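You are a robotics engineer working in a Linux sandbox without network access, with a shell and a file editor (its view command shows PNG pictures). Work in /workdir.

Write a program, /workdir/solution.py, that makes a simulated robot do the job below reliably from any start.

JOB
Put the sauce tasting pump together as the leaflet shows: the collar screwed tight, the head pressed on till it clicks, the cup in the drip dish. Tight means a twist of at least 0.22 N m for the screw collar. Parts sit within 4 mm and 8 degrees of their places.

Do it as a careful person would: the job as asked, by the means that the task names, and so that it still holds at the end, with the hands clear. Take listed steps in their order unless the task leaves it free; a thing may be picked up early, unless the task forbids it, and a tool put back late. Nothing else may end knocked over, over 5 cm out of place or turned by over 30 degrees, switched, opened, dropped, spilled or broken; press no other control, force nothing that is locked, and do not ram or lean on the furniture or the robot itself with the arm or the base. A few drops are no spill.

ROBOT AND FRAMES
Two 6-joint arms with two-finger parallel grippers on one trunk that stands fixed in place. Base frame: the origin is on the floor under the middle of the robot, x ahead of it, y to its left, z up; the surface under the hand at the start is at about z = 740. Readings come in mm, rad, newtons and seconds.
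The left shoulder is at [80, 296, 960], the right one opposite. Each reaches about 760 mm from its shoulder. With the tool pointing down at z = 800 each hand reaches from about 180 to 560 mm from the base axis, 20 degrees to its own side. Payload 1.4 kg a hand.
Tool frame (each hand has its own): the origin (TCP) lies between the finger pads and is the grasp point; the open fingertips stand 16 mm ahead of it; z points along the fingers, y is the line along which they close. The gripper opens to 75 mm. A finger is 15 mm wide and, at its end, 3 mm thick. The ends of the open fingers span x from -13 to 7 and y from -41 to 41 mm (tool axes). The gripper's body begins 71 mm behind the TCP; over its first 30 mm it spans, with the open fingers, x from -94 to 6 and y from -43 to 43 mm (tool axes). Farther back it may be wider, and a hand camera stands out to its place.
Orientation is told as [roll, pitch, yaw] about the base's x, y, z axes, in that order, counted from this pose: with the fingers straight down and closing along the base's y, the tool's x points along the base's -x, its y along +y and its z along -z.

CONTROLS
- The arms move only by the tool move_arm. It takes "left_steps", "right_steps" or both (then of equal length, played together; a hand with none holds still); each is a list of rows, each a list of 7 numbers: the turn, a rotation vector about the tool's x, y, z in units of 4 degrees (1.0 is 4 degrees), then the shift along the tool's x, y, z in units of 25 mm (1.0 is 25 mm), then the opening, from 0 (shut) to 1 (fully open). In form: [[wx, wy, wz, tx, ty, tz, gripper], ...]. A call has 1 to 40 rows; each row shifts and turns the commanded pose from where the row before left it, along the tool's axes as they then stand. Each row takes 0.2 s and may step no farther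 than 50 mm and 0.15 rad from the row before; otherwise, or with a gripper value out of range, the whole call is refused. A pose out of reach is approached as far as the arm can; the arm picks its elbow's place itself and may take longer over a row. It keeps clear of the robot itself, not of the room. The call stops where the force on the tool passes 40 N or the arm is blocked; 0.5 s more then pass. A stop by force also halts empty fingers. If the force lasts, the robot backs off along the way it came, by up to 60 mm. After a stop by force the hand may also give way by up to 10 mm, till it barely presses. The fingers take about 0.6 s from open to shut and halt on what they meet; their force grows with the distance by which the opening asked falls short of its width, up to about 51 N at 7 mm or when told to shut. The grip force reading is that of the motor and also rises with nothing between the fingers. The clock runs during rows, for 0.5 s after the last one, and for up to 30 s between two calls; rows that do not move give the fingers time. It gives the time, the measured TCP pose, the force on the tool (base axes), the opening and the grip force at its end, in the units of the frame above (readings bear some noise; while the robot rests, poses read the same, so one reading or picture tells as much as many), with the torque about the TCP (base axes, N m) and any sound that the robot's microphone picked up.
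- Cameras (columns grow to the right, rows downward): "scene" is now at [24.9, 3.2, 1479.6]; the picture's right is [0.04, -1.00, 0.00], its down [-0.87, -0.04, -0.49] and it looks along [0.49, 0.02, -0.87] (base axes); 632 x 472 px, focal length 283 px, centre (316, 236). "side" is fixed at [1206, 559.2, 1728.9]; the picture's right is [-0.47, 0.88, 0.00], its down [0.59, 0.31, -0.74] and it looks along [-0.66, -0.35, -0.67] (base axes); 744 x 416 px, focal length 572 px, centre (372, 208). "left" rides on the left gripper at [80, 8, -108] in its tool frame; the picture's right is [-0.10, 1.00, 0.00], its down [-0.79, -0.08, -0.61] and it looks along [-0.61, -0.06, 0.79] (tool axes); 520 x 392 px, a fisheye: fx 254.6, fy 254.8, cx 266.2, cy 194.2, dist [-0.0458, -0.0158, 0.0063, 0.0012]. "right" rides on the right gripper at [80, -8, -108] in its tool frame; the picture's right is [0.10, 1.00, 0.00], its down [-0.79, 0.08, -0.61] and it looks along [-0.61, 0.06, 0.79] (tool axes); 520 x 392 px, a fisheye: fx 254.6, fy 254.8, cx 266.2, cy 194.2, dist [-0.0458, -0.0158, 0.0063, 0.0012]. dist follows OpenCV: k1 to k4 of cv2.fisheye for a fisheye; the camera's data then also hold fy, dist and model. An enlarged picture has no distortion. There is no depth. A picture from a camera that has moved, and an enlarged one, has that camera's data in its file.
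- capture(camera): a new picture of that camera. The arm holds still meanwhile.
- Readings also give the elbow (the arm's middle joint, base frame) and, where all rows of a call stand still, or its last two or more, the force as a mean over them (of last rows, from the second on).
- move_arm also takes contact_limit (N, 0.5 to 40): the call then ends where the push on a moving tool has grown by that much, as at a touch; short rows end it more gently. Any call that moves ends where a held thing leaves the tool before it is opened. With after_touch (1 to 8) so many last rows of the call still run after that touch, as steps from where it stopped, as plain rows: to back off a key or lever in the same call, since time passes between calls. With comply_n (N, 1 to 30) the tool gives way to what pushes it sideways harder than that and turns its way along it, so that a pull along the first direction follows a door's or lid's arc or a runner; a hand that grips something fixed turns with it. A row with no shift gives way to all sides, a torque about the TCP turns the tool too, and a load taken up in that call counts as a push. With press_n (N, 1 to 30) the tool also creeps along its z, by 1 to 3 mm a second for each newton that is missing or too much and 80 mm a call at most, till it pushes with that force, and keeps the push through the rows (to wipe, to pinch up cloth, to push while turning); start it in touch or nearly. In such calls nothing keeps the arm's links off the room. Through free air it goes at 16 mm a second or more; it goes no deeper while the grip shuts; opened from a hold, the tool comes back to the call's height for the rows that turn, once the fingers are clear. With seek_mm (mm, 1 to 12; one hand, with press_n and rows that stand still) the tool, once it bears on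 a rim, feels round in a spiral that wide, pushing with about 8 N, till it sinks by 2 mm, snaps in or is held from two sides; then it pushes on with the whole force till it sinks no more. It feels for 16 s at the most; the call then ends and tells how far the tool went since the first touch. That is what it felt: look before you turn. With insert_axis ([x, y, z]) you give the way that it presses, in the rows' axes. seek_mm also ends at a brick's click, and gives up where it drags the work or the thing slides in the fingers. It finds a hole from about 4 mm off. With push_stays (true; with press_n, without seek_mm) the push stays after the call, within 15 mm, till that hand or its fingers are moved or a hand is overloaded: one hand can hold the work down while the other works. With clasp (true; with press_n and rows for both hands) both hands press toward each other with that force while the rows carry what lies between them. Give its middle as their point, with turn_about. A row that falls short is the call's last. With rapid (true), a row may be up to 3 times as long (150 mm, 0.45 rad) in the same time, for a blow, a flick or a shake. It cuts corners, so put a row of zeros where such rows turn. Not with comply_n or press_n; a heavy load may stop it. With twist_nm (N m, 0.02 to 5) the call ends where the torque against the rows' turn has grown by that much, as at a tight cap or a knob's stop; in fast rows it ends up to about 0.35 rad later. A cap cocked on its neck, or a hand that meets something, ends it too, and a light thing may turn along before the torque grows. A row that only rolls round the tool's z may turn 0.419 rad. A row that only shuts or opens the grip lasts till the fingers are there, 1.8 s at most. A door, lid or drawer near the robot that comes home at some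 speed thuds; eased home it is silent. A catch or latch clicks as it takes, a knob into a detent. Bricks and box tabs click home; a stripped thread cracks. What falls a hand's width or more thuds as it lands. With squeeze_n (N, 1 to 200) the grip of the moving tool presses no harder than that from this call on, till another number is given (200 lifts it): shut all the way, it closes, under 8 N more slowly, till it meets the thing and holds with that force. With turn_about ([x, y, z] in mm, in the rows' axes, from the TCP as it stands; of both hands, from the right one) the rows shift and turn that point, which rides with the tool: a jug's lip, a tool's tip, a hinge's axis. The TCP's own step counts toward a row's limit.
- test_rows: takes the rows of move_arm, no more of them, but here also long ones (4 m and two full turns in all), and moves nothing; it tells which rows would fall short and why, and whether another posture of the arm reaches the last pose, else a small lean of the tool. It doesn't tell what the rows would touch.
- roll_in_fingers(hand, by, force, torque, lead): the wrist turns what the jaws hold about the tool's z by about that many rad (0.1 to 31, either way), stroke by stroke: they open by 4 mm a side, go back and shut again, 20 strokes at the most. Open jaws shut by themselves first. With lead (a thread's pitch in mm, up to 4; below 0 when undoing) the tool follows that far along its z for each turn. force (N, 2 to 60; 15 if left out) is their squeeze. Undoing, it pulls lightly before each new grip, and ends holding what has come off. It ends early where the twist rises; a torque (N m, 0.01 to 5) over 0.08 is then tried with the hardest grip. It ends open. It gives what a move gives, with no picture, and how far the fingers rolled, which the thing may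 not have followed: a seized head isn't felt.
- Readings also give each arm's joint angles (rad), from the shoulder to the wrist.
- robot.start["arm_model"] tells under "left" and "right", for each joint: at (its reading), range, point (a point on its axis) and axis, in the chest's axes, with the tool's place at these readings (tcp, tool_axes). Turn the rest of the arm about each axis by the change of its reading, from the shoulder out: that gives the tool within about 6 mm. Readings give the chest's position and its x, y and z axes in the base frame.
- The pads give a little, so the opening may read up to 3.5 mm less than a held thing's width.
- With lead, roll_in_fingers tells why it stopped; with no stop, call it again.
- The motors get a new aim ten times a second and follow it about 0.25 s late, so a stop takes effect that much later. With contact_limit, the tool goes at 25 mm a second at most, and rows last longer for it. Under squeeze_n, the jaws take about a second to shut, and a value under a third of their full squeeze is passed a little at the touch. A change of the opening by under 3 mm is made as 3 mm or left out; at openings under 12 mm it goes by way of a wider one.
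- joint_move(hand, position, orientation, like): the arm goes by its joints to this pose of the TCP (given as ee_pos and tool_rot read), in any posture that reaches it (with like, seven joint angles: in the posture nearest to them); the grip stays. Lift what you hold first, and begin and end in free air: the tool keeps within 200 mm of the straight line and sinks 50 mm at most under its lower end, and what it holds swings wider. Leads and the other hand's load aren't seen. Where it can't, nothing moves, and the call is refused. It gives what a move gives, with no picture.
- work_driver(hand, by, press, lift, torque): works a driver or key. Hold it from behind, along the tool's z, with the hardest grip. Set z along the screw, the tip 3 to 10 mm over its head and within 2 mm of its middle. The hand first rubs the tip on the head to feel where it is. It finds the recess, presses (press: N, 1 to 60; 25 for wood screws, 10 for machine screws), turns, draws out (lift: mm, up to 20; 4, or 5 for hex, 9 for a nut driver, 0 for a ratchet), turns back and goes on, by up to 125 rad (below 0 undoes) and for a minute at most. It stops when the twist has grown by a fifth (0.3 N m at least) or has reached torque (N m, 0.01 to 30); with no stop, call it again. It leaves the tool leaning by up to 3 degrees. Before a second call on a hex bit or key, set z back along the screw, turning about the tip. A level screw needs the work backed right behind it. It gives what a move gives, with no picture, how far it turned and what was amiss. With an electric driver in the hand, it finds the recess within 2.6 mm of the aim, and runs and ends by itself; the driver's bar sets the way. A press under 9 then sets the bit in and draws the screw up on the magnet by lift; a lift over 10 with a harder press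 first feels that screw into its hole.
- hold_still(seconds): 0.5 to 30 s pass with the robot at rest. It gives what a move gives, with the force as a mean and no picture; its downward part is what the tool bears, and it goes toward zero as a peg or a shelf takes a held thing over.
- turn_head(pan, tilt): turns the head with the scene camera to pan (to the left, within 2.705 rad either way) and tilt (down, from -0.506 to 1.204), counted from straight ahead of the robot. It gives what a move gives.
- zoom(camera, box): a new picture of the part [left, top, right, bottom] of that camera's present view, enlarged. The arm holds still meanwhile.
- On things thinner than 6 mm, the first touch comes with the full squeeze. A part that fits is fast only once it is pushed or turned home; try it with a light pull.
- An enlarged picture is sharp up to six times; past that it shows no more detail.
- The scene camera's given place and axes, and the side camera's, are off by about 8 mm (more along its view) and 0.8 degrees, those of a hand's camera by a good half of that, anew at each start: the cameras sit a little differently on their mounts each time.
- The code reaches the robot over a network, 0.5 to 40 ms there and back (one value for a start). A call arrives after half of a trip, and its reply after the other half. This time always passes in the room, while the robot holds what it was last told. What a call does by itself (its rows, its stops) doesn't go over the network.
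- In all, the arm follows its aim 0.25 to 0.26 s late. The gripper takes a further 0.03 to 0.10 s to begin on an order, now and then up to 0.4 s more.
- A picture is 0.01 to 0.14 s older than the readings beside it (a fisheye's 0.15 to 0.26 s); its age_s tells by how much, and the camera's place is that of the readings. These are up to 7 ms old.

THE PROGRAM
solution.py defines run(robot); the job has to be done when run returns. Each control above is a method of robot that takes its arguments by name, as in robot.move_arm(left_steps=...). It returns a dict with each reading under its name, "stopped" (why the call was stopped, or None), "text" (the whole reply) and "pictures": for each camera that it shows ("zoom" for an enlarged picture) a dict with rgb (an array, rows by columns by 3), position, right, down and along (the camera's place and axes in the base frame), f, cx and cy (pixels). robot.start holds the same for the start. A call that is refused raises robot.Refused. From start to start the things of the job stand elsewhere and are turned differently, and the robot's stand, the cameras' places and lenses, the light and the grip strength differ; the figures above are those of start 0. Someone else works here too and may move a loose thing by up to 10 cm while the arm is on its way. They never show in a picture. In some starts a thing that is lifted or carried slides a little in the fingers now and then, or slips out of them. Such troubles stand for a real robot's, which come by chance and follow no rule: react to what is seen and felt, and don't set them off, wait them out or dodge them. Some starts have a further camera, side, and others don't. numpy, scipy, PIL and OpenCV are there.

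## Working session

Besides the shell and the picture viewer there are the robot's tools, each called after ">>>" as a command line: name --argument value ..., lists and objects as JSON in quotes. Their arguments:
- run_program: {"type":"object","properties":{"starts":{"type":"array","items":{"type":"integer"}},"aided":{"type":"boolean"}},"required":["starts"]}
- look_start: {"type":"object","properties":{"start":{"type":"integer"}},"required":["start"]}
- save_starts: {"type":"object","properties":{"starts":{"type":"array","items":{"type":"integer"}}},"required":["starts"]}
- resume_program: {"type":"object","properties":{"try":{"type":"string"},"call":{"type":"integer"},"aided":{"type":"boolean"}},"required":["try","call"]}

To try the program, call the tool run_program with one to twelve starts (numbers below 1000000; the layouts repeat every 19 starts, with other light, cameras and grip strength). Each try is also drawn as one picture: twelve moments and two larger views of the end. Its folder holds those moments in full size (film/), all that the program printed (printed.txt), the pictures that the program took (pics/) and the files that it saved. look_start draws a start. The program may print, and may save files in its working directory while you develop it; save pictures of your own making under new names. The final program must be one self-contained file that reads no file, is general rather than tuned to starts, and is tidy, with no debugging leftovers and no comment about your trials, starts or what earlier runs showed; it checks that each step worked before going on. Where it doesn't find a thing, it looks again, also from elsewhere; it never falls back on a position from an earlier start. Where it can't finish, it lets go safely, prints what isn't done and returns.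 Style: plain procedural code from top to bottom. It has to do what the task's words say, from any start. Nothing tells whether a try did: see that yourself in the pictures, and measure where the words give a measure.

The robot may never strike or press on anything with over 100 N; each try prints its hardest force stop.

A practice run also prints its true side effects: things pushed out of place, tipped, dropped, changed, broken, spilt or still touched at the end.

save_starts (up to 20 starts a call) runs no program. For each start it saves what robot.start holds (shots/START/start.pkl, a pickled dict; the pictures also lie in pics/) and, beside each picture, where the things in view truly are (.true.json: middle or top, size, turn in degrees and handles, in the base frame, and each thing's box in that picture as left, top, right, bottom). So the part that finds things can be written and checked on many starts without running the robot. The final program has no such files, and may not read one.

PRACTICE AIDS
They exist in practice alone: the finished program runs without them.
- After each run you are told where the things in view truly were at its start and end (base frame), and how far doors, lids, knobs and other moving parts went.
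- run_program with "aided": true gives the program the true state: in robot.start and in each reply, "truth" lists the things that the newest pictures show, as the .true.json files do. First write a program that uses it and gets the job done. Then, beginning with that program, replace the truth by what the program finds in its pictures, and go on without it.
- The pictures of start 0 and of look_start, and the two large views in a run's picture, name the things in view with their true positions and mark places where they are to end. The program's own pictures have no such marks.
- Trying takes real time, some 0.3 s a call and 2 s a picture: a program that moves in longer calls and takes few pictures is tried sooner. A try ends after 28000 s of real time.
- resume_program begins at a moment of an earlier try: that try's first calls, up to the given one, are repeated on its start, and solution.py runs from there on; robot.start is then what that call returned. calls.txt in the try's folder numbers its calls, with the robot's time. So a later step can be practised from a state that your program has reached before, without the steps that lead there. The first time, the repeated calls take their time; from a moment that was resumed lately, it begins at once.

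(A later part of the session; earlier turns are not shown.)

```bash
cd /workdir && ls runs | tail -13 && for s in 200 201 202 203 204 205 206 207 208 209 210 211; do echo "--- $s"; grep -E "thread left|TROUBLE|FAILED|heard|press " runs/062_start$s/out.txt | cut -c1-170; done
```

```text
061_start192
062_start200
062_start201
062_start202
062_start203
062_start204
062_start205
062_start206
062_start207
062_start208
062_start209
062_start210
062_start211
--- 200
    thread left 0.28
    TROUBLE the fingers do not get down to the head
   !! 1346 move_arm None ['heard: snap']
    press [ -9.7   -8.64 -40.62] [-1.7, -1.2, 13.7] True
--- 201
    TROUBLE the jar is not where it was
    TROUBLE the right arm was stopped: stopped in row 10 (right hand): the held thing left the tool; the commanded pose is now the measured one
    TROUBLE the right arm was stopped: stopped in row 8 (right hand): the held thing left the tool; the commanded pose is now the measured one
    TROUBLE the barrel does not stay straight
    TROUBLE the collar does not sit right
    thread left 0.03
    TROUBLE the right hand met something
   !! 2013 move_arm None ['heard: snap']
    press [-28.8  -19.38 -65.74] [-1.9, -1.0, 14.5] True
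    TROUBLE the right arm was stopped: stopped in row 1 (right hand): the held thing left the tool; the commanded pose is now the measured one
    TROUBLE the dish lies badly in the fingers
    TROUBLE the dish slipped away
    TROUBLE the dish is nowhere to be seen
    TROUBLE the dish is nowhere to be seen
--- 202
    TROUBLE the barrel is not where it was
    thread left -0.26
    TROUBLE the head is not where it was
    TROUBLE the head cannot be lined up with the piston
   !! 1421 move_arm None ['heard: snap']
    press [-18.2  -13.01 -43.21] [-1.3, -1.1, 14.6] True
--- 203
    thread left -0.16
   !! 1247 move_arm None ['heard: snap']
    press [-14.18  11.18 -45.19] [-4.8, 4.1, 14.2] True
--- 204
    TROUBLE the jar is stuck short of its seat
    thread left 0.44
   !! 1302 move_arm None ['heard: snap']
    press [-25.53  24.63 -79.63] [-7.2, 4.3, 17.5] True
--- 205
    thread left -0.37
   !! 1232 move_arm None ['heard: snap']
    press [-29.66   8.9  -64.78] [1.3, -2.7, 16.4] True
--- 206
    TROUBLE the barrel is stuck short of its seat
    thread left 0.44
   !! 1491 move_arm None ['heard: snap']
    press [-39.62  29.82 -86.79] [-3.4, 1.3, 15.4] True
    TROUBLE the dish is stuck short of its seat
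    TROUBLE the dish is stuck short of its seat
    TROUBLE the dish does not sit right
--- 207
    TROUBLE the jar is not where it was
    thread left -0.53
   !! 1378 move_arm None ['heard: snap']
    press [-17.41  16.55 -51.31] [-6.6, 4.2, 14.2] True
--- 208
    TROUBLE no hand can get at the ball
    thread left -0.24
   !! 1196 move_arm None ['heard: snap']
    press [-43.05 -38.58 -80.56] [-3.0, -3.0, 14.3] True
--- 209
    thread left 0.52
   !! 1179 move_arm None ['heard: snap']
    press [-33.65  17.37 -57.83] [0.3, -1.1, 16.9] True
--- 210
    TROUBLE the collar does not sit right
    TROUBLE the collar is stuck short of its seat
    TROUBLE the collar cannot be put down
    thread left 0.38
   !! 1587 move_arm None ['heard: snap']
    press [-31.31  25.67 -78.14] [-2.8, 2.2, 13.9] True
--- 211
    TROUBLE the barrel lies badly in the fingers
    TROUBLE the barrel lies badly in the fingers
    TROUBLE the collar does not sit right
    TROUBLE the collar does not sit right
    thread left -0.59
   !! 1579 move_arm None ['heard: snap']
    press [-17.82   3.51 -41.81] [-1.0, -0.5, 12.7] True
```

View /workdir/runs/062_start201/film.png

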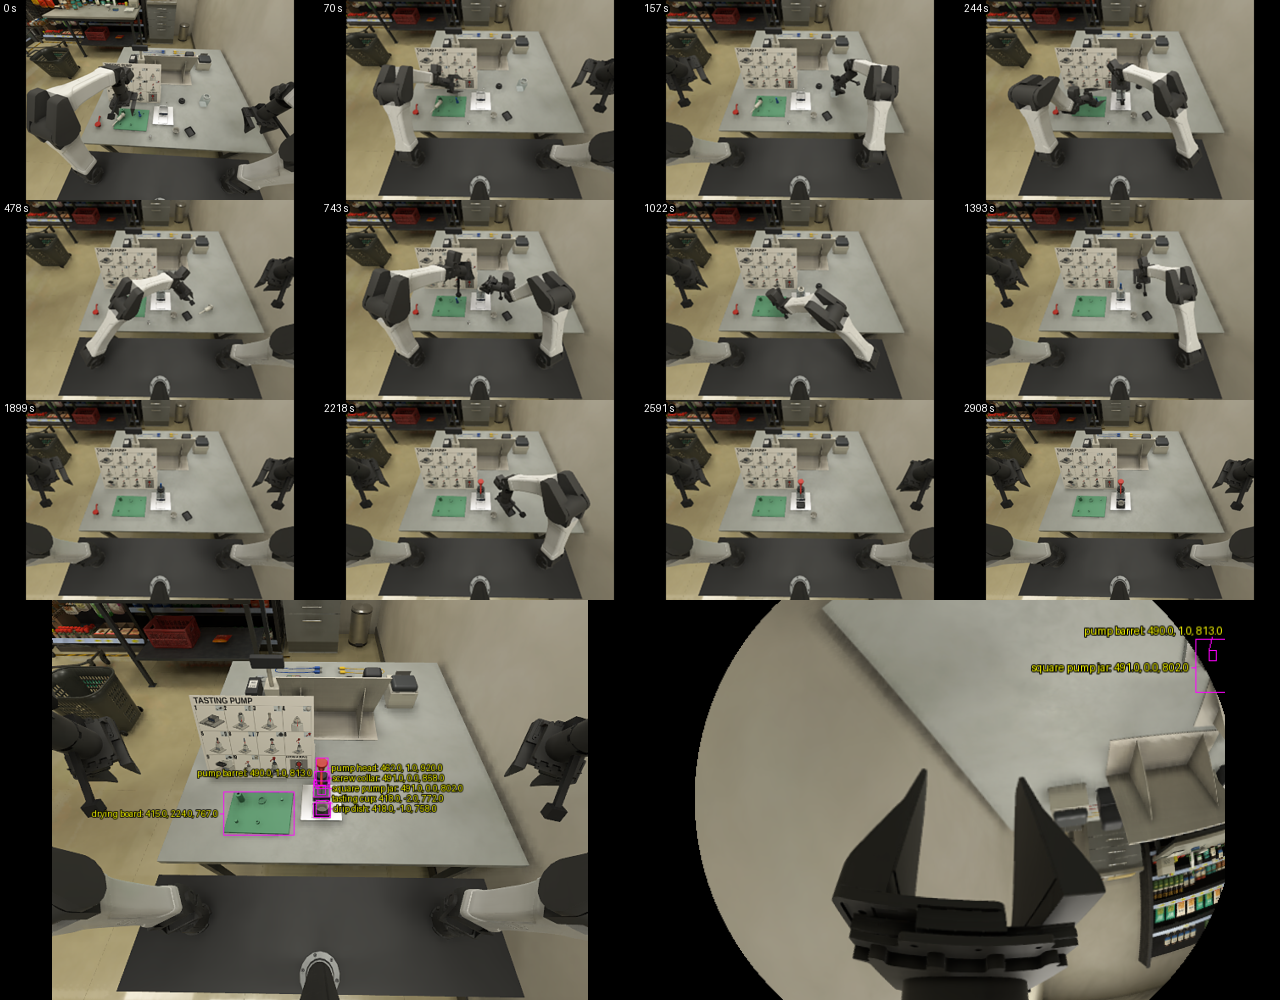

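```bash
cd /workdir && for s in 201 210 211; do echo "--- $s"; sed -n '/^== 7 /,/^== 9 /p' runs/062_start$s/out.txt | grep -vE "^      #|goal cost" | cut -c1-170; done
```

```text
--- 201
== 7 the barrel in the middle of the jar at call 946 t 1094
    misplaced barrel [0.   0.   0.   1.86 0.77 0.  ]
    take: missing -1.76 lag [0.36 0.76 0.58]
    width 25.8 force 31.2
    grasp off [-0.09 -0.03  0.25 -0.84  0.45  0.28]
    misplaced barrel [0.   0.   0.   2.46 0.52 0.  ]
    take: missing 0.07 lag [-0.19  0.22 -1.91]
    width 25.8 force 30.8
    grasp off [-0.12 -0.07  0.13 -1.84  1.68  0.92]
    misplaced barrel [ 0.    0.    0.    1.68 -1.31  0.  ]
    take: missing -1.1 lag [1.32 0.95 2.37]
    width 25.8 force 30.9
    grasp off [-0.28 -0.11  0.03 -1.15 -0.11  0.42]
    misplaced barrel [ 0.    0.    0.    4.78 -1.88  0.  ]
    take: missing -0.79 lag [-0.06  1.64 -0.69]
    width 25.8 force 30.6
    grasp off [-0.18  0.1   0.06 -0.35 -0.09 -0.3 ]
    TROUBLE the barrel does not stay straight
    misplaced barrel [ 0.    0.    0.    0.79 -0.46  0.  ]
    truth {}
== 8 the collar on the jar at call 1228 t 1370
    plan right True 0.75 51.4 31.74
    take: missing 0.18 lag [-1.27 -0.69 -0.31]
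    width 49.8 force 26.4
    grasp off [ 0.58 -0.08  1.04 -0.05  0.93  0.19]
    off [ 0.3  -0.11 -0.28 -0.47 -1.53  0.91]
    off [-0.02  0.02 -0.7   0.88 -1.31  2.5 ]
    off [ 0.01 -0.11 -0.24  0.89  0.16 -0.86]
    off [ 0.01 -0.05 -0.14  0.28  0.13 -0.42]
    off [-0.17  0.18  0.11 -0.7  -0.7  -1.33]
    off [-0.25  0.06  0.88  0.18  0.05  0.33]
    fit: lag [-5.23 -5.52 -8.34]
    fit: off [ 0.37 -0.27  0.17  1.3   1.45  2.3 ]
    in seat [  1.73   4.74 120.1   -1.31   0.95   1.  ]
    TROUBLE the collar does not sit right
    in seat [  1.72   4.94 120.13  -0.62  -0.02   0.57]
    plan left True 0.1 51.4 60.9
    take: missing -0.14 lag [ 0.62  1.82 -0.45]
    width 50.2 force 30.3
    grasp off [-0.31  0.24 -0.13 -0.13  0.05 -0.32]
    off [-0.09 -0.13  0.22 -0.38  1.86 -0.23]
    off [ 0.02  0.07  0.07 -0.91 -0.03 -0.39]
    off [-0.01  0.08 -0.02  0.13 -0.44 -0.36]
    off [ 0.19  0.05  0.07  0.34 -0.26  0.53]
    off [-0.3  -0.32  0.04  0.96 -0.18  1.24]
    off [ 0.02  0.29  0.03 -0.58  0.55  0.37]
    fit: lag [-1.37  2.66 -7.96]
    fit: off [ 0.4   0.    0.02  0.77 -1.07 -0.13]
    in seat [ -0.2    0.22 105.     0.94   1.38  -0.64]
    truth {}
== 9 the collar screwed tight at call 1574 t 1678
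--- 210
== 7 the barrel in the middle of the jar at call 693 t 726
    misplaced barrel [ 0.    0.    0.   -2.91  3.81  0.  ]
    take: missing -1.37 lag [ 0.18 -0.47 -1.92]
    width 26.0 force 26.7
    grasp off [ 0.13 -0.04  0.19 -0.28  0.32 -1.98]
    misplaced barrel [0.   0.   0.   2.14 0.3  0.  ]
    take: missing -1.5 lag [-0.02  0.62  1.16]
    width 26.0 force 27.9
    grasp off [-0.05 -0.08  0.05 -1.69  0.22 -1.82]
    misplaced barrel [0.   0.   0.   1.16 0.04 0.  ]
    truth {}
== 8 the collar on the jar at call 825 t 863
    plan right True 0.6 51.4 15.33
    take: missing -1.01 lag [-0.95 -0.3  -0.65]
    width 51.0 force 27.5
    grasp off [-0.66  0.14  2.67  1.25 -0.21 -1.98]
    off [0.53 0.24 0.89 0.88 0.27 1.51]
    off [ 0.22  0.36  1.   -0.49  1.05 -1.  ]
    off [-0.1  -0.07 -0.11  0.68 -0.19  0.46]
    off [ 0.3  -0.14  0.33  0.14  0.36  0.29]
    off [-0.08 -0.13 -0.18 -0.32  2.45  1.28]
    off [ 0.05 -0.03  0.01 -0.2   2.02  0.13]
    off [-0.01 -0.11 -0.12  0.12  1.01 -0.05]
    fit: lag [-1.51 -2.61 -8.55]
    fit: off [-0.47 -0.27 -0.15  0.52  0.63  2.15]
    in seat [ 2.07  3.59 74.82 -1.99 -0.55  1.45]
    TROUBLE the collar does not sit right
    in seat [ 2.14  3.88 74.83 -2.23 -0.09  1.42]
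    plan left True 0.1 51.4 76.13
    take: missing 0.1 lag [ 1.09  1.51 -0.48]
    width 51.0 force 26.7
    grasp off [ 0.11 -0.   -0.02 -1.29 -0.74  0.15]
    off [-0.12  0.26  0.48 -0.14  6.52  0.06]
    off [ 0.03  0.1  -0.01  0.53  0.49 -0.56]
    off [-0.15  0.07 -0.14 -0.03  0.27  0.33]
    off [ 0.21 -0.04 -0.17  0.2  -0.29  1.25]
    off [ 0.13 -0.03 -0.21  1.67 -6.88 -0.36]
    off [-0.14  0.02 -0.24 -0.42  0.34 -0.25]
    fit: lag [-1.31  3.05 -7.35]
    fit: off [-0.03 -1.21 -1.16  0.12 -2.61  5.83]
    TROUBLE the collar is stuck short of its seat
    TROUBLE the collar cannot be put down
    off [ 0.43  0.04  0.28  1.55 -0.82 -0.67]
    off [-0.18 -0.27 -0.14 -0.43 -0.89 -0.71]
    off [ 0.52  0.13 -0.01 -0.2  -0.52 -0.63]
    off [-0.18  0.02 -0.09  0.19  0.79  0.13]
    off [-0.38 -0.23 -0.21  0.56 -0.53  1.19]
    off [ 0.05  0.25  0.69  0.08  0.69 -0.23]
    fit: lag [-0.3   4.13 -8.11]
    fit: off [ 0.38 -0.21 -0.15  0.64 -1.43  2.3 ]
    in seat [-0.11 -0.62 74.86 -0.85 -0.49  1.98]
    truth {}
== 9 the collar screwed tight at call 1306 t 1304
--- 211
== 7 the barrel in the middle of the jar at call 737 t 805
    misplaced barrel [ 0.    0.    0.   -1.17 -1.61  0.  ]
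    take: missing 0.23 lag [-0.34  1.03 -0.84]
    width 25.4 force 28.4
    grasp off [ 0.02 -0.13 -0.25 -0.68  0.24 -2.59]
    misplaced barrel [ 0.    0.    0.   -0.39  0.57  0.  ]
    truth {}
== 8 the collar on the jar at call 805 t 873
    plan right True 0.68 51.4 16.84
    take: missing -0.95 lag [1.09 0.03 0.95]
    width 51.0 force 25.1
    grasp off [ 0.15 -0.23 -0.26 -0.75 -0.1  -1.69]
    off [ 0.59  0.06  1.53 -1.31 -0.97  3.85]
    off [ 0.23  0.17 -0.18 -0.97 -0.46  1.11]
    off [-0.06 -0.29  0.3   0.49 -0.35  0.91]
    off [ 0.    0.35 -0.41 -2.69  3.27  0.59]
    off [ 0.16 -0.43 -0.04  0.48  2.8   0.84]
    off [ 0.29 -0.25 -0.57  0.98  0.54 -0.2 ]
    fit: lag [-0.49 -1.05 -8.01]
    fit: off [ 0.09 -0.01  0.19  0.19 -1.47 -0.14]
    in seat [  -0.72   -2.31 -104.85    2.08   -3.14   -0.55]
    TROUBLE the collar does not sit right
    in seat [  -0.76   -3.76 -104.83    1.97   -3.49   -0.47]
    plan left True 0.1 51.4 28.62
    take: missing -1.35 lag [1.46 1.06 0.03]
    width 51.0 force 25.5
    grasp off [ 0.1  -0.32  0.36 -1.89 -1.7  -1.87]
    off [ 0.01 -0.05  0.27 -1.9   7.08  0.81]
    off [ 0.19  0.12  0.05 -0.61  1.01  0.73]
    off [ 0.01  0.12  0.   -0.61  0.33 -0.45]
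    off [-0.06  0.28  0.04 -1.32 -0.29 -0.77]
    off [ 0.18 -0.06  0.05 -0.02 -0.23  0.95]
    fit: lag [-5.8   6.35 -7.42]
    fit: off [-0.52 -0.22 -0.47  2.01 -1.5   0.85]
    in seat [ -0.73  -3.73 -90.47   3.16  -3.36  -0.05]
    TROUBLE the collar does not sit right
    in seat [ -0.76  -3.84 -90.44   3.06  -3.67   0.09]
    search round collar 0.77 3 [393.83  53.06 869.68] [ 0.04 -0.06  1.  ]
    plan left True 0.11 51.4 65.49
    take: missing -1.3 lag [ 0.49 -0.02  0.58]
    width 51.2 force 27.4
    grasp off [-0.37  0.3  -0.34  0.24 -0.6  -0.91]
    off [ 0.01  0.03  0.06  1.22  0.17 -0.61]
    off [ 0.09  0.01 -0.28 -0.09 -0.66  0.44]
    off [ 0.1  -0.26 -0.38  0.49 -1.15 -0.73]
    off [-0.15 -0.02 -0.5  -0.08 -0.43  0.08]
    fit: lag [-4.57  6.16 -8.63]
    fit: off [-0.29 -0.56 -0.4   0.81 -1.36  3.41]
    in seat [-0.13  0.18 29.57  0.19 -0.36 -0.83]
    truth {}
== 9 the collar screwed tight at call 1295 t 1336
```

```bash
cd /workdir && cat src/a_geom.py src/b_shapes.py
```

```text
"""Puts the sauce tasting pump together in the leaflet's order.

Things are found by laying the outlines of their known shapes on the edges in the pictures.
Poses are 4 x 4 matrices in the base frame, in mm. A part's own z axis points up when it is fitted.
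"""
from contextlib import suppress
from types import SimpleNamespace as Record

import cv2
import numpy as np
from scipy.sparse.csgraph import shortest_path
from scipy.spatial.distance import cdist
from scipy.spatial.transform import Rotation

TABLE = 740.0
DEG = np.pi / 180
EYE = np.eye(4)
UP = np.array([0.0, 0.0, 1.0])
SIDE = {"left": 1, "right": -1}
OTHER = {"left": "right", "right": "left"}
state = Record()
rng = np.random.default_rng(0)
inv = np.linalg.inv
norm = np.linalg.norm


class Trouble(Exception):
    """A step did not work out."""


class NoWay(Trouble):
    """An arm has no clear way to where it should go."""


class GivenUp(Exception):
    """A step did not work out however often it was tried."""


# ---------------------------------------------------------------- poses

def shift(x=0.0, y=0.0, z=0.0):
    xyz = np.stack(np.broadcast_arrays(x, y, z), -1)
    T = np.tile(EYE, xyz.shape[:-1] + (1, 1))
    T[..., :3, 3] = xyz
    return T


def spin(axis, angle):
    i, j = ("xyz".index(axis) + 1) % 3, ("xyz".index(axis) + 2) % 3
    T = np.tile(EYE, np.shape(angle) + (1, 1))
    T[..., i, i] = T[..., j, j] = np.cos(angle)
    T[..., j, i] = np.sin(angle)
    T[..., i, j] = -np.sin(angle)
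    return T


def unit(v):
    return v / (norm(v, axis=-1, keepdims=True) + 1e-12)


def axes(position, x, z):
    """The pose at a position whose z axis is z and whose x axis is the nearest to x."""
    z = unit(np.asarray(z, float))
    y = unit(np.cross(z, x))
    T = np.tile(EYE, y.shape[:-1] + (1, 1))
    T[..., :3, :] = np.stack(np.broadcast_arrays(np.cross(y, z), y, z, position), -1)
    return T


def carry(T, points):
    return np.asarray(points, float) @ np.swapaxes(T[..., :3, :3], -1, -2) + T[..., None, :3, 3]


def spot(T, x=0.0, y=0.0, z=0.0):
    return T[..., :3, :3] @ [x, y, z] + T[..., :3, 3]


def nudged(T, motion):
    """T turned about its own origin and shifted by motion = (rotation vector, shift), in base axes."""
    out = T.copy()
    out[:3, :3] = cv2.Rodrigues(np.array(motion[:3], float))[0] @ T[:3, :3]
    out[:3, 3] += motion[3:]
    return out


def motion_between(A, B):
    R = B[:3, :3] @ A[:3, :3].T
    sine = (R - R.T)[[2, 0, 1], [1, 2, 0]] / 2
    return np.concatenate([unit(sine) * np.arctan2(norm(sine), (np.trace(R) - 1) / 2), B[:3, 3] - A[:3, 3]])


def lever(offset):
    """Turns a motion about one point into the same motion about the point at this offset from it."""
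    return np.block([[np.eye(3), np.zeros((3, 3))], [np.cross(np.eye(3), offset).T, np.eye(3)]])


def spread(lean, turn, across, height, pivot=(0, 0, 0)):
    """A pose's covariance from degrees of lean and turn about a pivot off its origin, and mm sideways and up."""
    root = lever(-np.array(pivot, float)) * [lean * DEG, lean * DEG, turn * DEG, across, across, height]
    return root @ root.T


def along(offset):
    """The covariance of a pose that is in doubt by this offset, either way."""
    return np.outer(np.r_[0, 0, 0, offset], np.r_[0, 0, 0, offset])


# ---------------------------------------------------------------- shapes

def sections(rows):
    """Rows of (z, radius) or (z, half length, half width, corner radius[, middle x, middle y])."""
    return np.array([(r[0], r[1], r[1], r[1], 0, 0) if len(r) == 2 else (*r, 0, 0)[:6] for r in rows], float)


def solid(outer, inner=(), at=EYE, soft=(), clear=False):
    """A body lofted through its sections, less a hollow. Sections listed as soft show no edge."""
    return Record(kind="solid", outer=sections(outer), inner=sections(inner), at=at, soft=soft, clear=clear)


def wire(points, radius):
    return Record(kind="wire", line=np.array(points, float), radius=radius)


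def block(x, y, z):
    """A box from the given ranges of x, y and z."""
    half, middle = (np.ptp(x) / 2, np.ptp(y) / 2), (np.mean(x), np.mean(y))
    return solid([(height, *half, 0.2, *middle) for height in z])


def peg(x, y, radius, height, bore=0.0):
    hollow = [(9, bore), (height, bore)] if bore else ()
    return solid([(8, radius), (height, radius)], hollow, shift(x, y))


def hulls(shape):
    """Upright rounded boxes that enclose a shape: (pose, half sizes, corner radius)."""
    out = []
    for piece in shape:
        if piece.kind == "ball":
            out.append((EYE, np.full(3, piece.radius), piece.radius))
        elif piece.kind == "wire":
            for a, b in zip(piece.line, piece.line[1:]):
                half = np.array([piece.radius, piece.radius, norm(b - a) / 2 + piece.radius / 2])
                out.append((axes((a + b) / 2, [0.1, 1, 0], b - a), half, piece.radius))
        else:
            for a, b in zip(piece.outer, piece.outer[1:]):
                wide = a if a[1] > b[1] else b
                if b[0] - a[0] > 0.1:
                    middle = shift(wide[4], wide[5], (a[0] + b[0]) / 2)
                    out.append((piece.at @ middle, np.array([*wide[1:3], (b[0] - a[0]) / 2]), wide[3]))
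    return out


def hull_distance(T, half, corner, points):
    local = np.abs((points - T[:3, 3]) @ T[:3, :3])
    dx, dy, dz = local[..., 0] - half[0] + corner, local[..., 1] - half[1] + corner, local[..., 2] - half[2]
    flat = np.hypot(np.maximum(dx, 0), np.maximum(dy, 0)) + np.minimum(np.maximum(dx, dy), 0) - corner
    return np.hypot(np.maximum(flat, 0), np.maximum(dz, 0)) + np.minimum(np.maximum(flat, dz), 0)


def within(loft, points):
    a, b, r, x, y = (np.interp(points[:, 2], loft[:, 0], loft[:, k]) for k in range(1, 6))
    dx, dy = np.maximum(np.abs(points[:, 0] - x) - a + r, 0), np.maximum(np.abs(points[:, 1] - y) - b + r, 0)
    return (points[:, 2] >= loft[0, 0]) & (points[:, 2] <= loft[-1, 0]) & (dx * dx + dy * dy <= r * r)


def inside(shape, points):
    hit = np.zeros(points.shape[:-1], bool)
    for piece in shape:
        if piece.kind == "solid":
            local, loft = (points - piece.at[:3, 3]) @ piece.at[:3, :3], piece.outer
            wide = (loft[:, 1:3] + np.abs(loft[:, 4:])).max(0)
            near = (local[..., 2] >= loft[0, 0]) & (local[..., 2] <= loft[-1, 0])
            near &= (np.abs(local[..., 0]) <= wide[0]) & (np.abs(local[..., 1]) <= wide[1])
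            if near.any():
                near[near] = within(loft, local[near])
                if len(piece.inner):
                    near[near] = ~within(piece.inner, local[near])
                hit |= near
        elif piece.kind == "wire" and piece.radius > 2:
            hit |= cdist(points.reshape(-1, 3), resample(piece.line, 3)).min(1).reshape(hit.shape) < piece.radius + 1
    return hit


ANGLES = np.concatenate([np.linspace(0, np.pi / 2, 25) + k * np.pi / 2 for k in range(4)])
QUADRANTS = np.repeat([[1, 1], [-1, 1], [-1, -1], [1, -1]], 25, axis=0)
RADIAL = np.stack([np.cos(ANGLES), np.sin(ANGLES), 0 * ANGLES], 1)
RAY_STEPS = np.concatenate([np.arange(0.8, 6, 0.8), np.arange(6, 40, 1.5), np.arange(40, 130, 3.0)])[:, None]


def ring(z, a, b, corner, x, y):
    return np.column_stack([QUADRANTS * [a - corner, b - corner] + [x, y], 0 * ANGLES + z]) + corner * RADIAL


def resample(line, step, least=1):
    arc = np.r_[0, np.cumsum(norm(np.diff(line[:, :3], axis=0), axis=1))]
    count = max(least, int(arc[-1] / step))
    where = (np.arange(count) + 0.5) * arc[-1] / count
    return np.stack([np.interp(where, arc, column) for column in line.T], 1)


def solid_edges(piece, eye, step):
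    """Rows of (point, tangent, outward normal) along a solid's rims and along its outline for this eye."""
    eye, out = (eye - piece.at[:3, 3]) @ piece.at[:3, :3], []
    for loft, sign in ((piece.outer, 1), (piece.inner, -1)):
        rings = [ring(*row) for row in loft]
        for k, points in enumerate(rings):
            if sign * (k + 1) not in piece.soft:
                rim = resample(np.column_stack([np.vstack([points, points[:1]]), np.r_[ANGLES, 2 * np.pi]]), step, 8)
                normal = np.stack([np.cos(rim[:, 3]), np.sin(rim[:, 3]), 0 * rim[:, 3]], 1)
                out.append(np.stack([rim[:, :3], np.cross(UP, normal), sign * normal], 1))
        for low, high in zip(rings, rings[1:]):
            normals = np.cross(np.cross(UP, RADIAL), high - low)
            facing = (normals * (eye - low)).sum(1)
            flips = (facing[:-1] * facing[1:] < 0) & (np.arange(99) % 25 != 24) & (high[0, 2] - low[0, 2] > 0.3)
            for i in np.flatnonzero(flips):
                share = facing[i] / (facing[i] - facing[i + 1])
                ends = np.array([r[i] + share * (r[i + 1] - r[i]) for r in (low, high)])
                line = resample(ends, step)
                out.append(np.stack(np.broadcast_arrays(line, unit(ends[1] - ends[0]), sign * unit(normals[i])), 1))
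    out = np.vstack(out) @ piece.at[:3, :3].T
    out[:, 0] += piece.at[:3, 3]
    return out


def ball_edges(piece, eye, step):
    """A steel ball's outline and, if it lies in the open, the horizon that it mirrors."""
    level = unit(resample(RADIAL, step / piece.radius, 16))
    loops = [level @ axes(0, [1, 0.1, 0], eye)[:3, :3].T] + [unit(level + unit(eye))] * piece.in_open
    return np.vstack([np.stack([piece.radius * n, unit(np.roll(n, 1, 0) - np.roll(n, -1, 0)), n], 1) for n in loops])


def contour(shape, eye, step):
    """Points and tangents of the edges that an eye at this place, in the shape's frame, can see."""
    out = []
    for piece in shape:
        if piece.kind == "solid":
            edges = solid_edges(piece, eye, step)
        elif piece.kind == "ball":
            edges = ball_edges(piece, eye, step)
        else:
            line = resample(np.hstack([piece.line, np.gradient(piece.line, axis=0)]), step)
            tangent = unit(line[:, 3:])
            normal = unit(np.cross(tangent, eye - line[:, :3]))
            edges = np.vstack([np.stack([line[:, :3] + piece.radius * n, tangent, n], 1) for n in (normal, -normal)])
        rays = (edges[:, :1] + 0.15 * edges[:, 2:]) + unit(eye - edges[:, :1]) * RAY_STEPS
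        screens = [other for other in shape if other.kind == "solid" and (other is piece or not other.clear)]
        out.append(edges[~inside(screens, rays).any(1)])
    return np.vstack(out)[:, 0], np.vstack(out)[:, 1]
def cup_shape(narrowing=1.0, at=EYE):
    """The thin cup, which turns oval in a grip."""
    outer, inner = ([(z, r * narrowing, r, r * narrowing) for z, r in rows]
                    for rows in (((0, 15.6), (34.5, 21.2), (34.51, 22.2), (36, 22.2)), ((1, 14.8), (36, 20.9))))
    return [solid(outer, inner, at, soft=(2, 3, -2))]


COIL = np.linspace(0, 8, 129)
SHAPES = {
    "jar": [solid([(0, 28, 28, 8), (82.2, 28, 28, 8), (85.5, 21.25)], [(3, 18.55), (85.5, 18.55)],
                  soft=(1, 3, -1, -2), clear=True),
            solid([(85.5, 21.25), (105, 21.25)], [(85.5, 18.55), (105, 18.55)], soft=(-1,)),
            solid([(0, 26.6, 26.6, 9.8)])],
    "barrel": [solid([(0, 4), (46, 4), (52, 13.1), (97.9, 13.1), (97.91, 20.5), (100.5, 20.5), (100.51, 13.5), (112, 13.5)],
                     [(54, 11.4), (112, 11.4)], soft=(-1,))],
    "ball": [Record(kind="ball", radius=6.0, in_open=True)],
    "spring": [wire(np.stack([8.25 * np.cos(2 * np.pi * COIL), 8.25 * np.sin(2 * np.pi * COIL),
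                              np.interp(COIL, [0, 1, 7, 8], [0.8, 2.5, 33.5, 35.2])], 1), 0.77)],
    "piston": [solid([(0, 10), (14.7, 10), (14.71, 5.45), (65.1, 5.45), (67, 4.5)], soft=(4,))],
    "collar": [solid([(0, 25.7), (15.9, 25.6), (15.91, 17.7), (29, 16)], [(26, 6.15), (29, 6.15)], soft=(-1,))],
    "head": [solid([(0, 10.5), (25.2, 10.5), (25.21, 18.5), (27, 19), (29.5, 19), (32, 17.5)], soft=(2, 4, 5)),
             wire([(12, 0, 18.4), (64, 0, 16.6), (67, 0, 16), (69.7, 0, 14.2), (71.4, 0, 11.6), (72, 0, 8.5), (72, 0, 2)], 4)],
    "dish": [solid([(0, 28.7, 25, 2.5), (16, 30, 26, 4.3)], [(3.2, 26.5, 22.3, 1), (16, 27.9, 23.7, 3.5)])],
    "cup": cup_shape(),
    "stand": [solid([(z, 77.7, 75, 0.2, -33.2) for z in (0, 9.5)], soft=(1,)),
              solid([(9.5, 33.1, 33.1, 0.2), (39.8, 32.35, 32.35, 0.2)], [(9.5, 29.75, 29.75, 0.2), (39.8, 30.3, 30.3, 0.2)]),
              solid([(z, 29.65, 33.7, 0.2) for z in (9.5, 14.75)], [(z, 28, 32.05, 0.2) for z in (9.5, 14.75)], shift(-73.4)),
              solid([(0, 9.8, 29.4, 0.2)], at=shift(-32.8, 0, 24.25) @ spin("y", -90 * DEG))],
    "board": [solid([(0, 85, 115, 2.7), (8, 85, 115, 2.7)]), peg(45, 75, 11, 54, 4), peg(45, 0, 14, 14.5, 9.5),
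              peg(45, -75, 5, 22), peg(-45, 75, 5, 22), peg(-45, 0, 7, 16, 3.2)],
    "leaflet": [solid([(z, 0.3, half, 0.2) for z in heights], at=spin("y", 29 * DEG), clear=True)
                for half, heights in ((210, (0, 305)), (202, (8, 96, 184, 272)), (101, (8, 272)), (0.3, (8, 272)))],
}
HULLS = {name: hulls(shape) for name, shape in SHAPES.items()}
HULLS["spring"] = hulls([solid([(0, 9), (36, 9)])])
HULLS["cup"] = hulls([solid([(0, 15.6), (19, 18.7), (34.5, 21.2), (36, 22.2)])])
HULLS["leaflet"] = hulls([solid([(z, 9, 218, 1) for z in (0, 313)], at=spin("y", 29 * DEG)),
                          block((-12, 190), (-218, 218), (0, 14))])
HULLS["dish"] = hulls([block((-30, 30), (-26, 26), (0, 3.2))]
                      + [block((x - 1, x + 1), (-26, 26), (0, 16)) for x in (-29, 29)]
                      + [block((-30, 30), (y - 1, y + 1), (0, 16)) for y in (-25, 25)])
MIDDLES = {"jar": (0, 0, 52), "barrel": (0, 0, 56), "ball": (0, 0, 0), "spring": (0, 0, 18), "piston": (0, 0, 33),
           "collar": (0, 0, 14), "head": (28, 0, 16), "dish": (0, 0, 8), "cup": (0, 0, 18), "stand": (-30, 0, 15),
           "board": (0, 0, 8), "leaflet": (76, 0, 132)}
FINGER = np.array([(-58, -93, 25), (-43, -58, 20), (-30, -40.5, 15.3), (-11.5, -26, 7.6), (0, -19, 5.6), (8, -12.25, 4.2),
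                   (13, -7.7, 3.3), (15.7, -5, 2.8)])
FINGER_BACK = 5.6


def finger_shapes(opening):
    """Both fingers in the tool frame; FINGER lists height, slanted edge and thickness."""
    return [solid([(z, (FINGER_BACK - x) / 2, thick / 2, 0.1, (FINGER_BACK + x) / 2, side * (opening + thick) / 2)
                   for z, x, thick in FINGER], soft=range(len(FINGER))) for side in (1, -1)]
```

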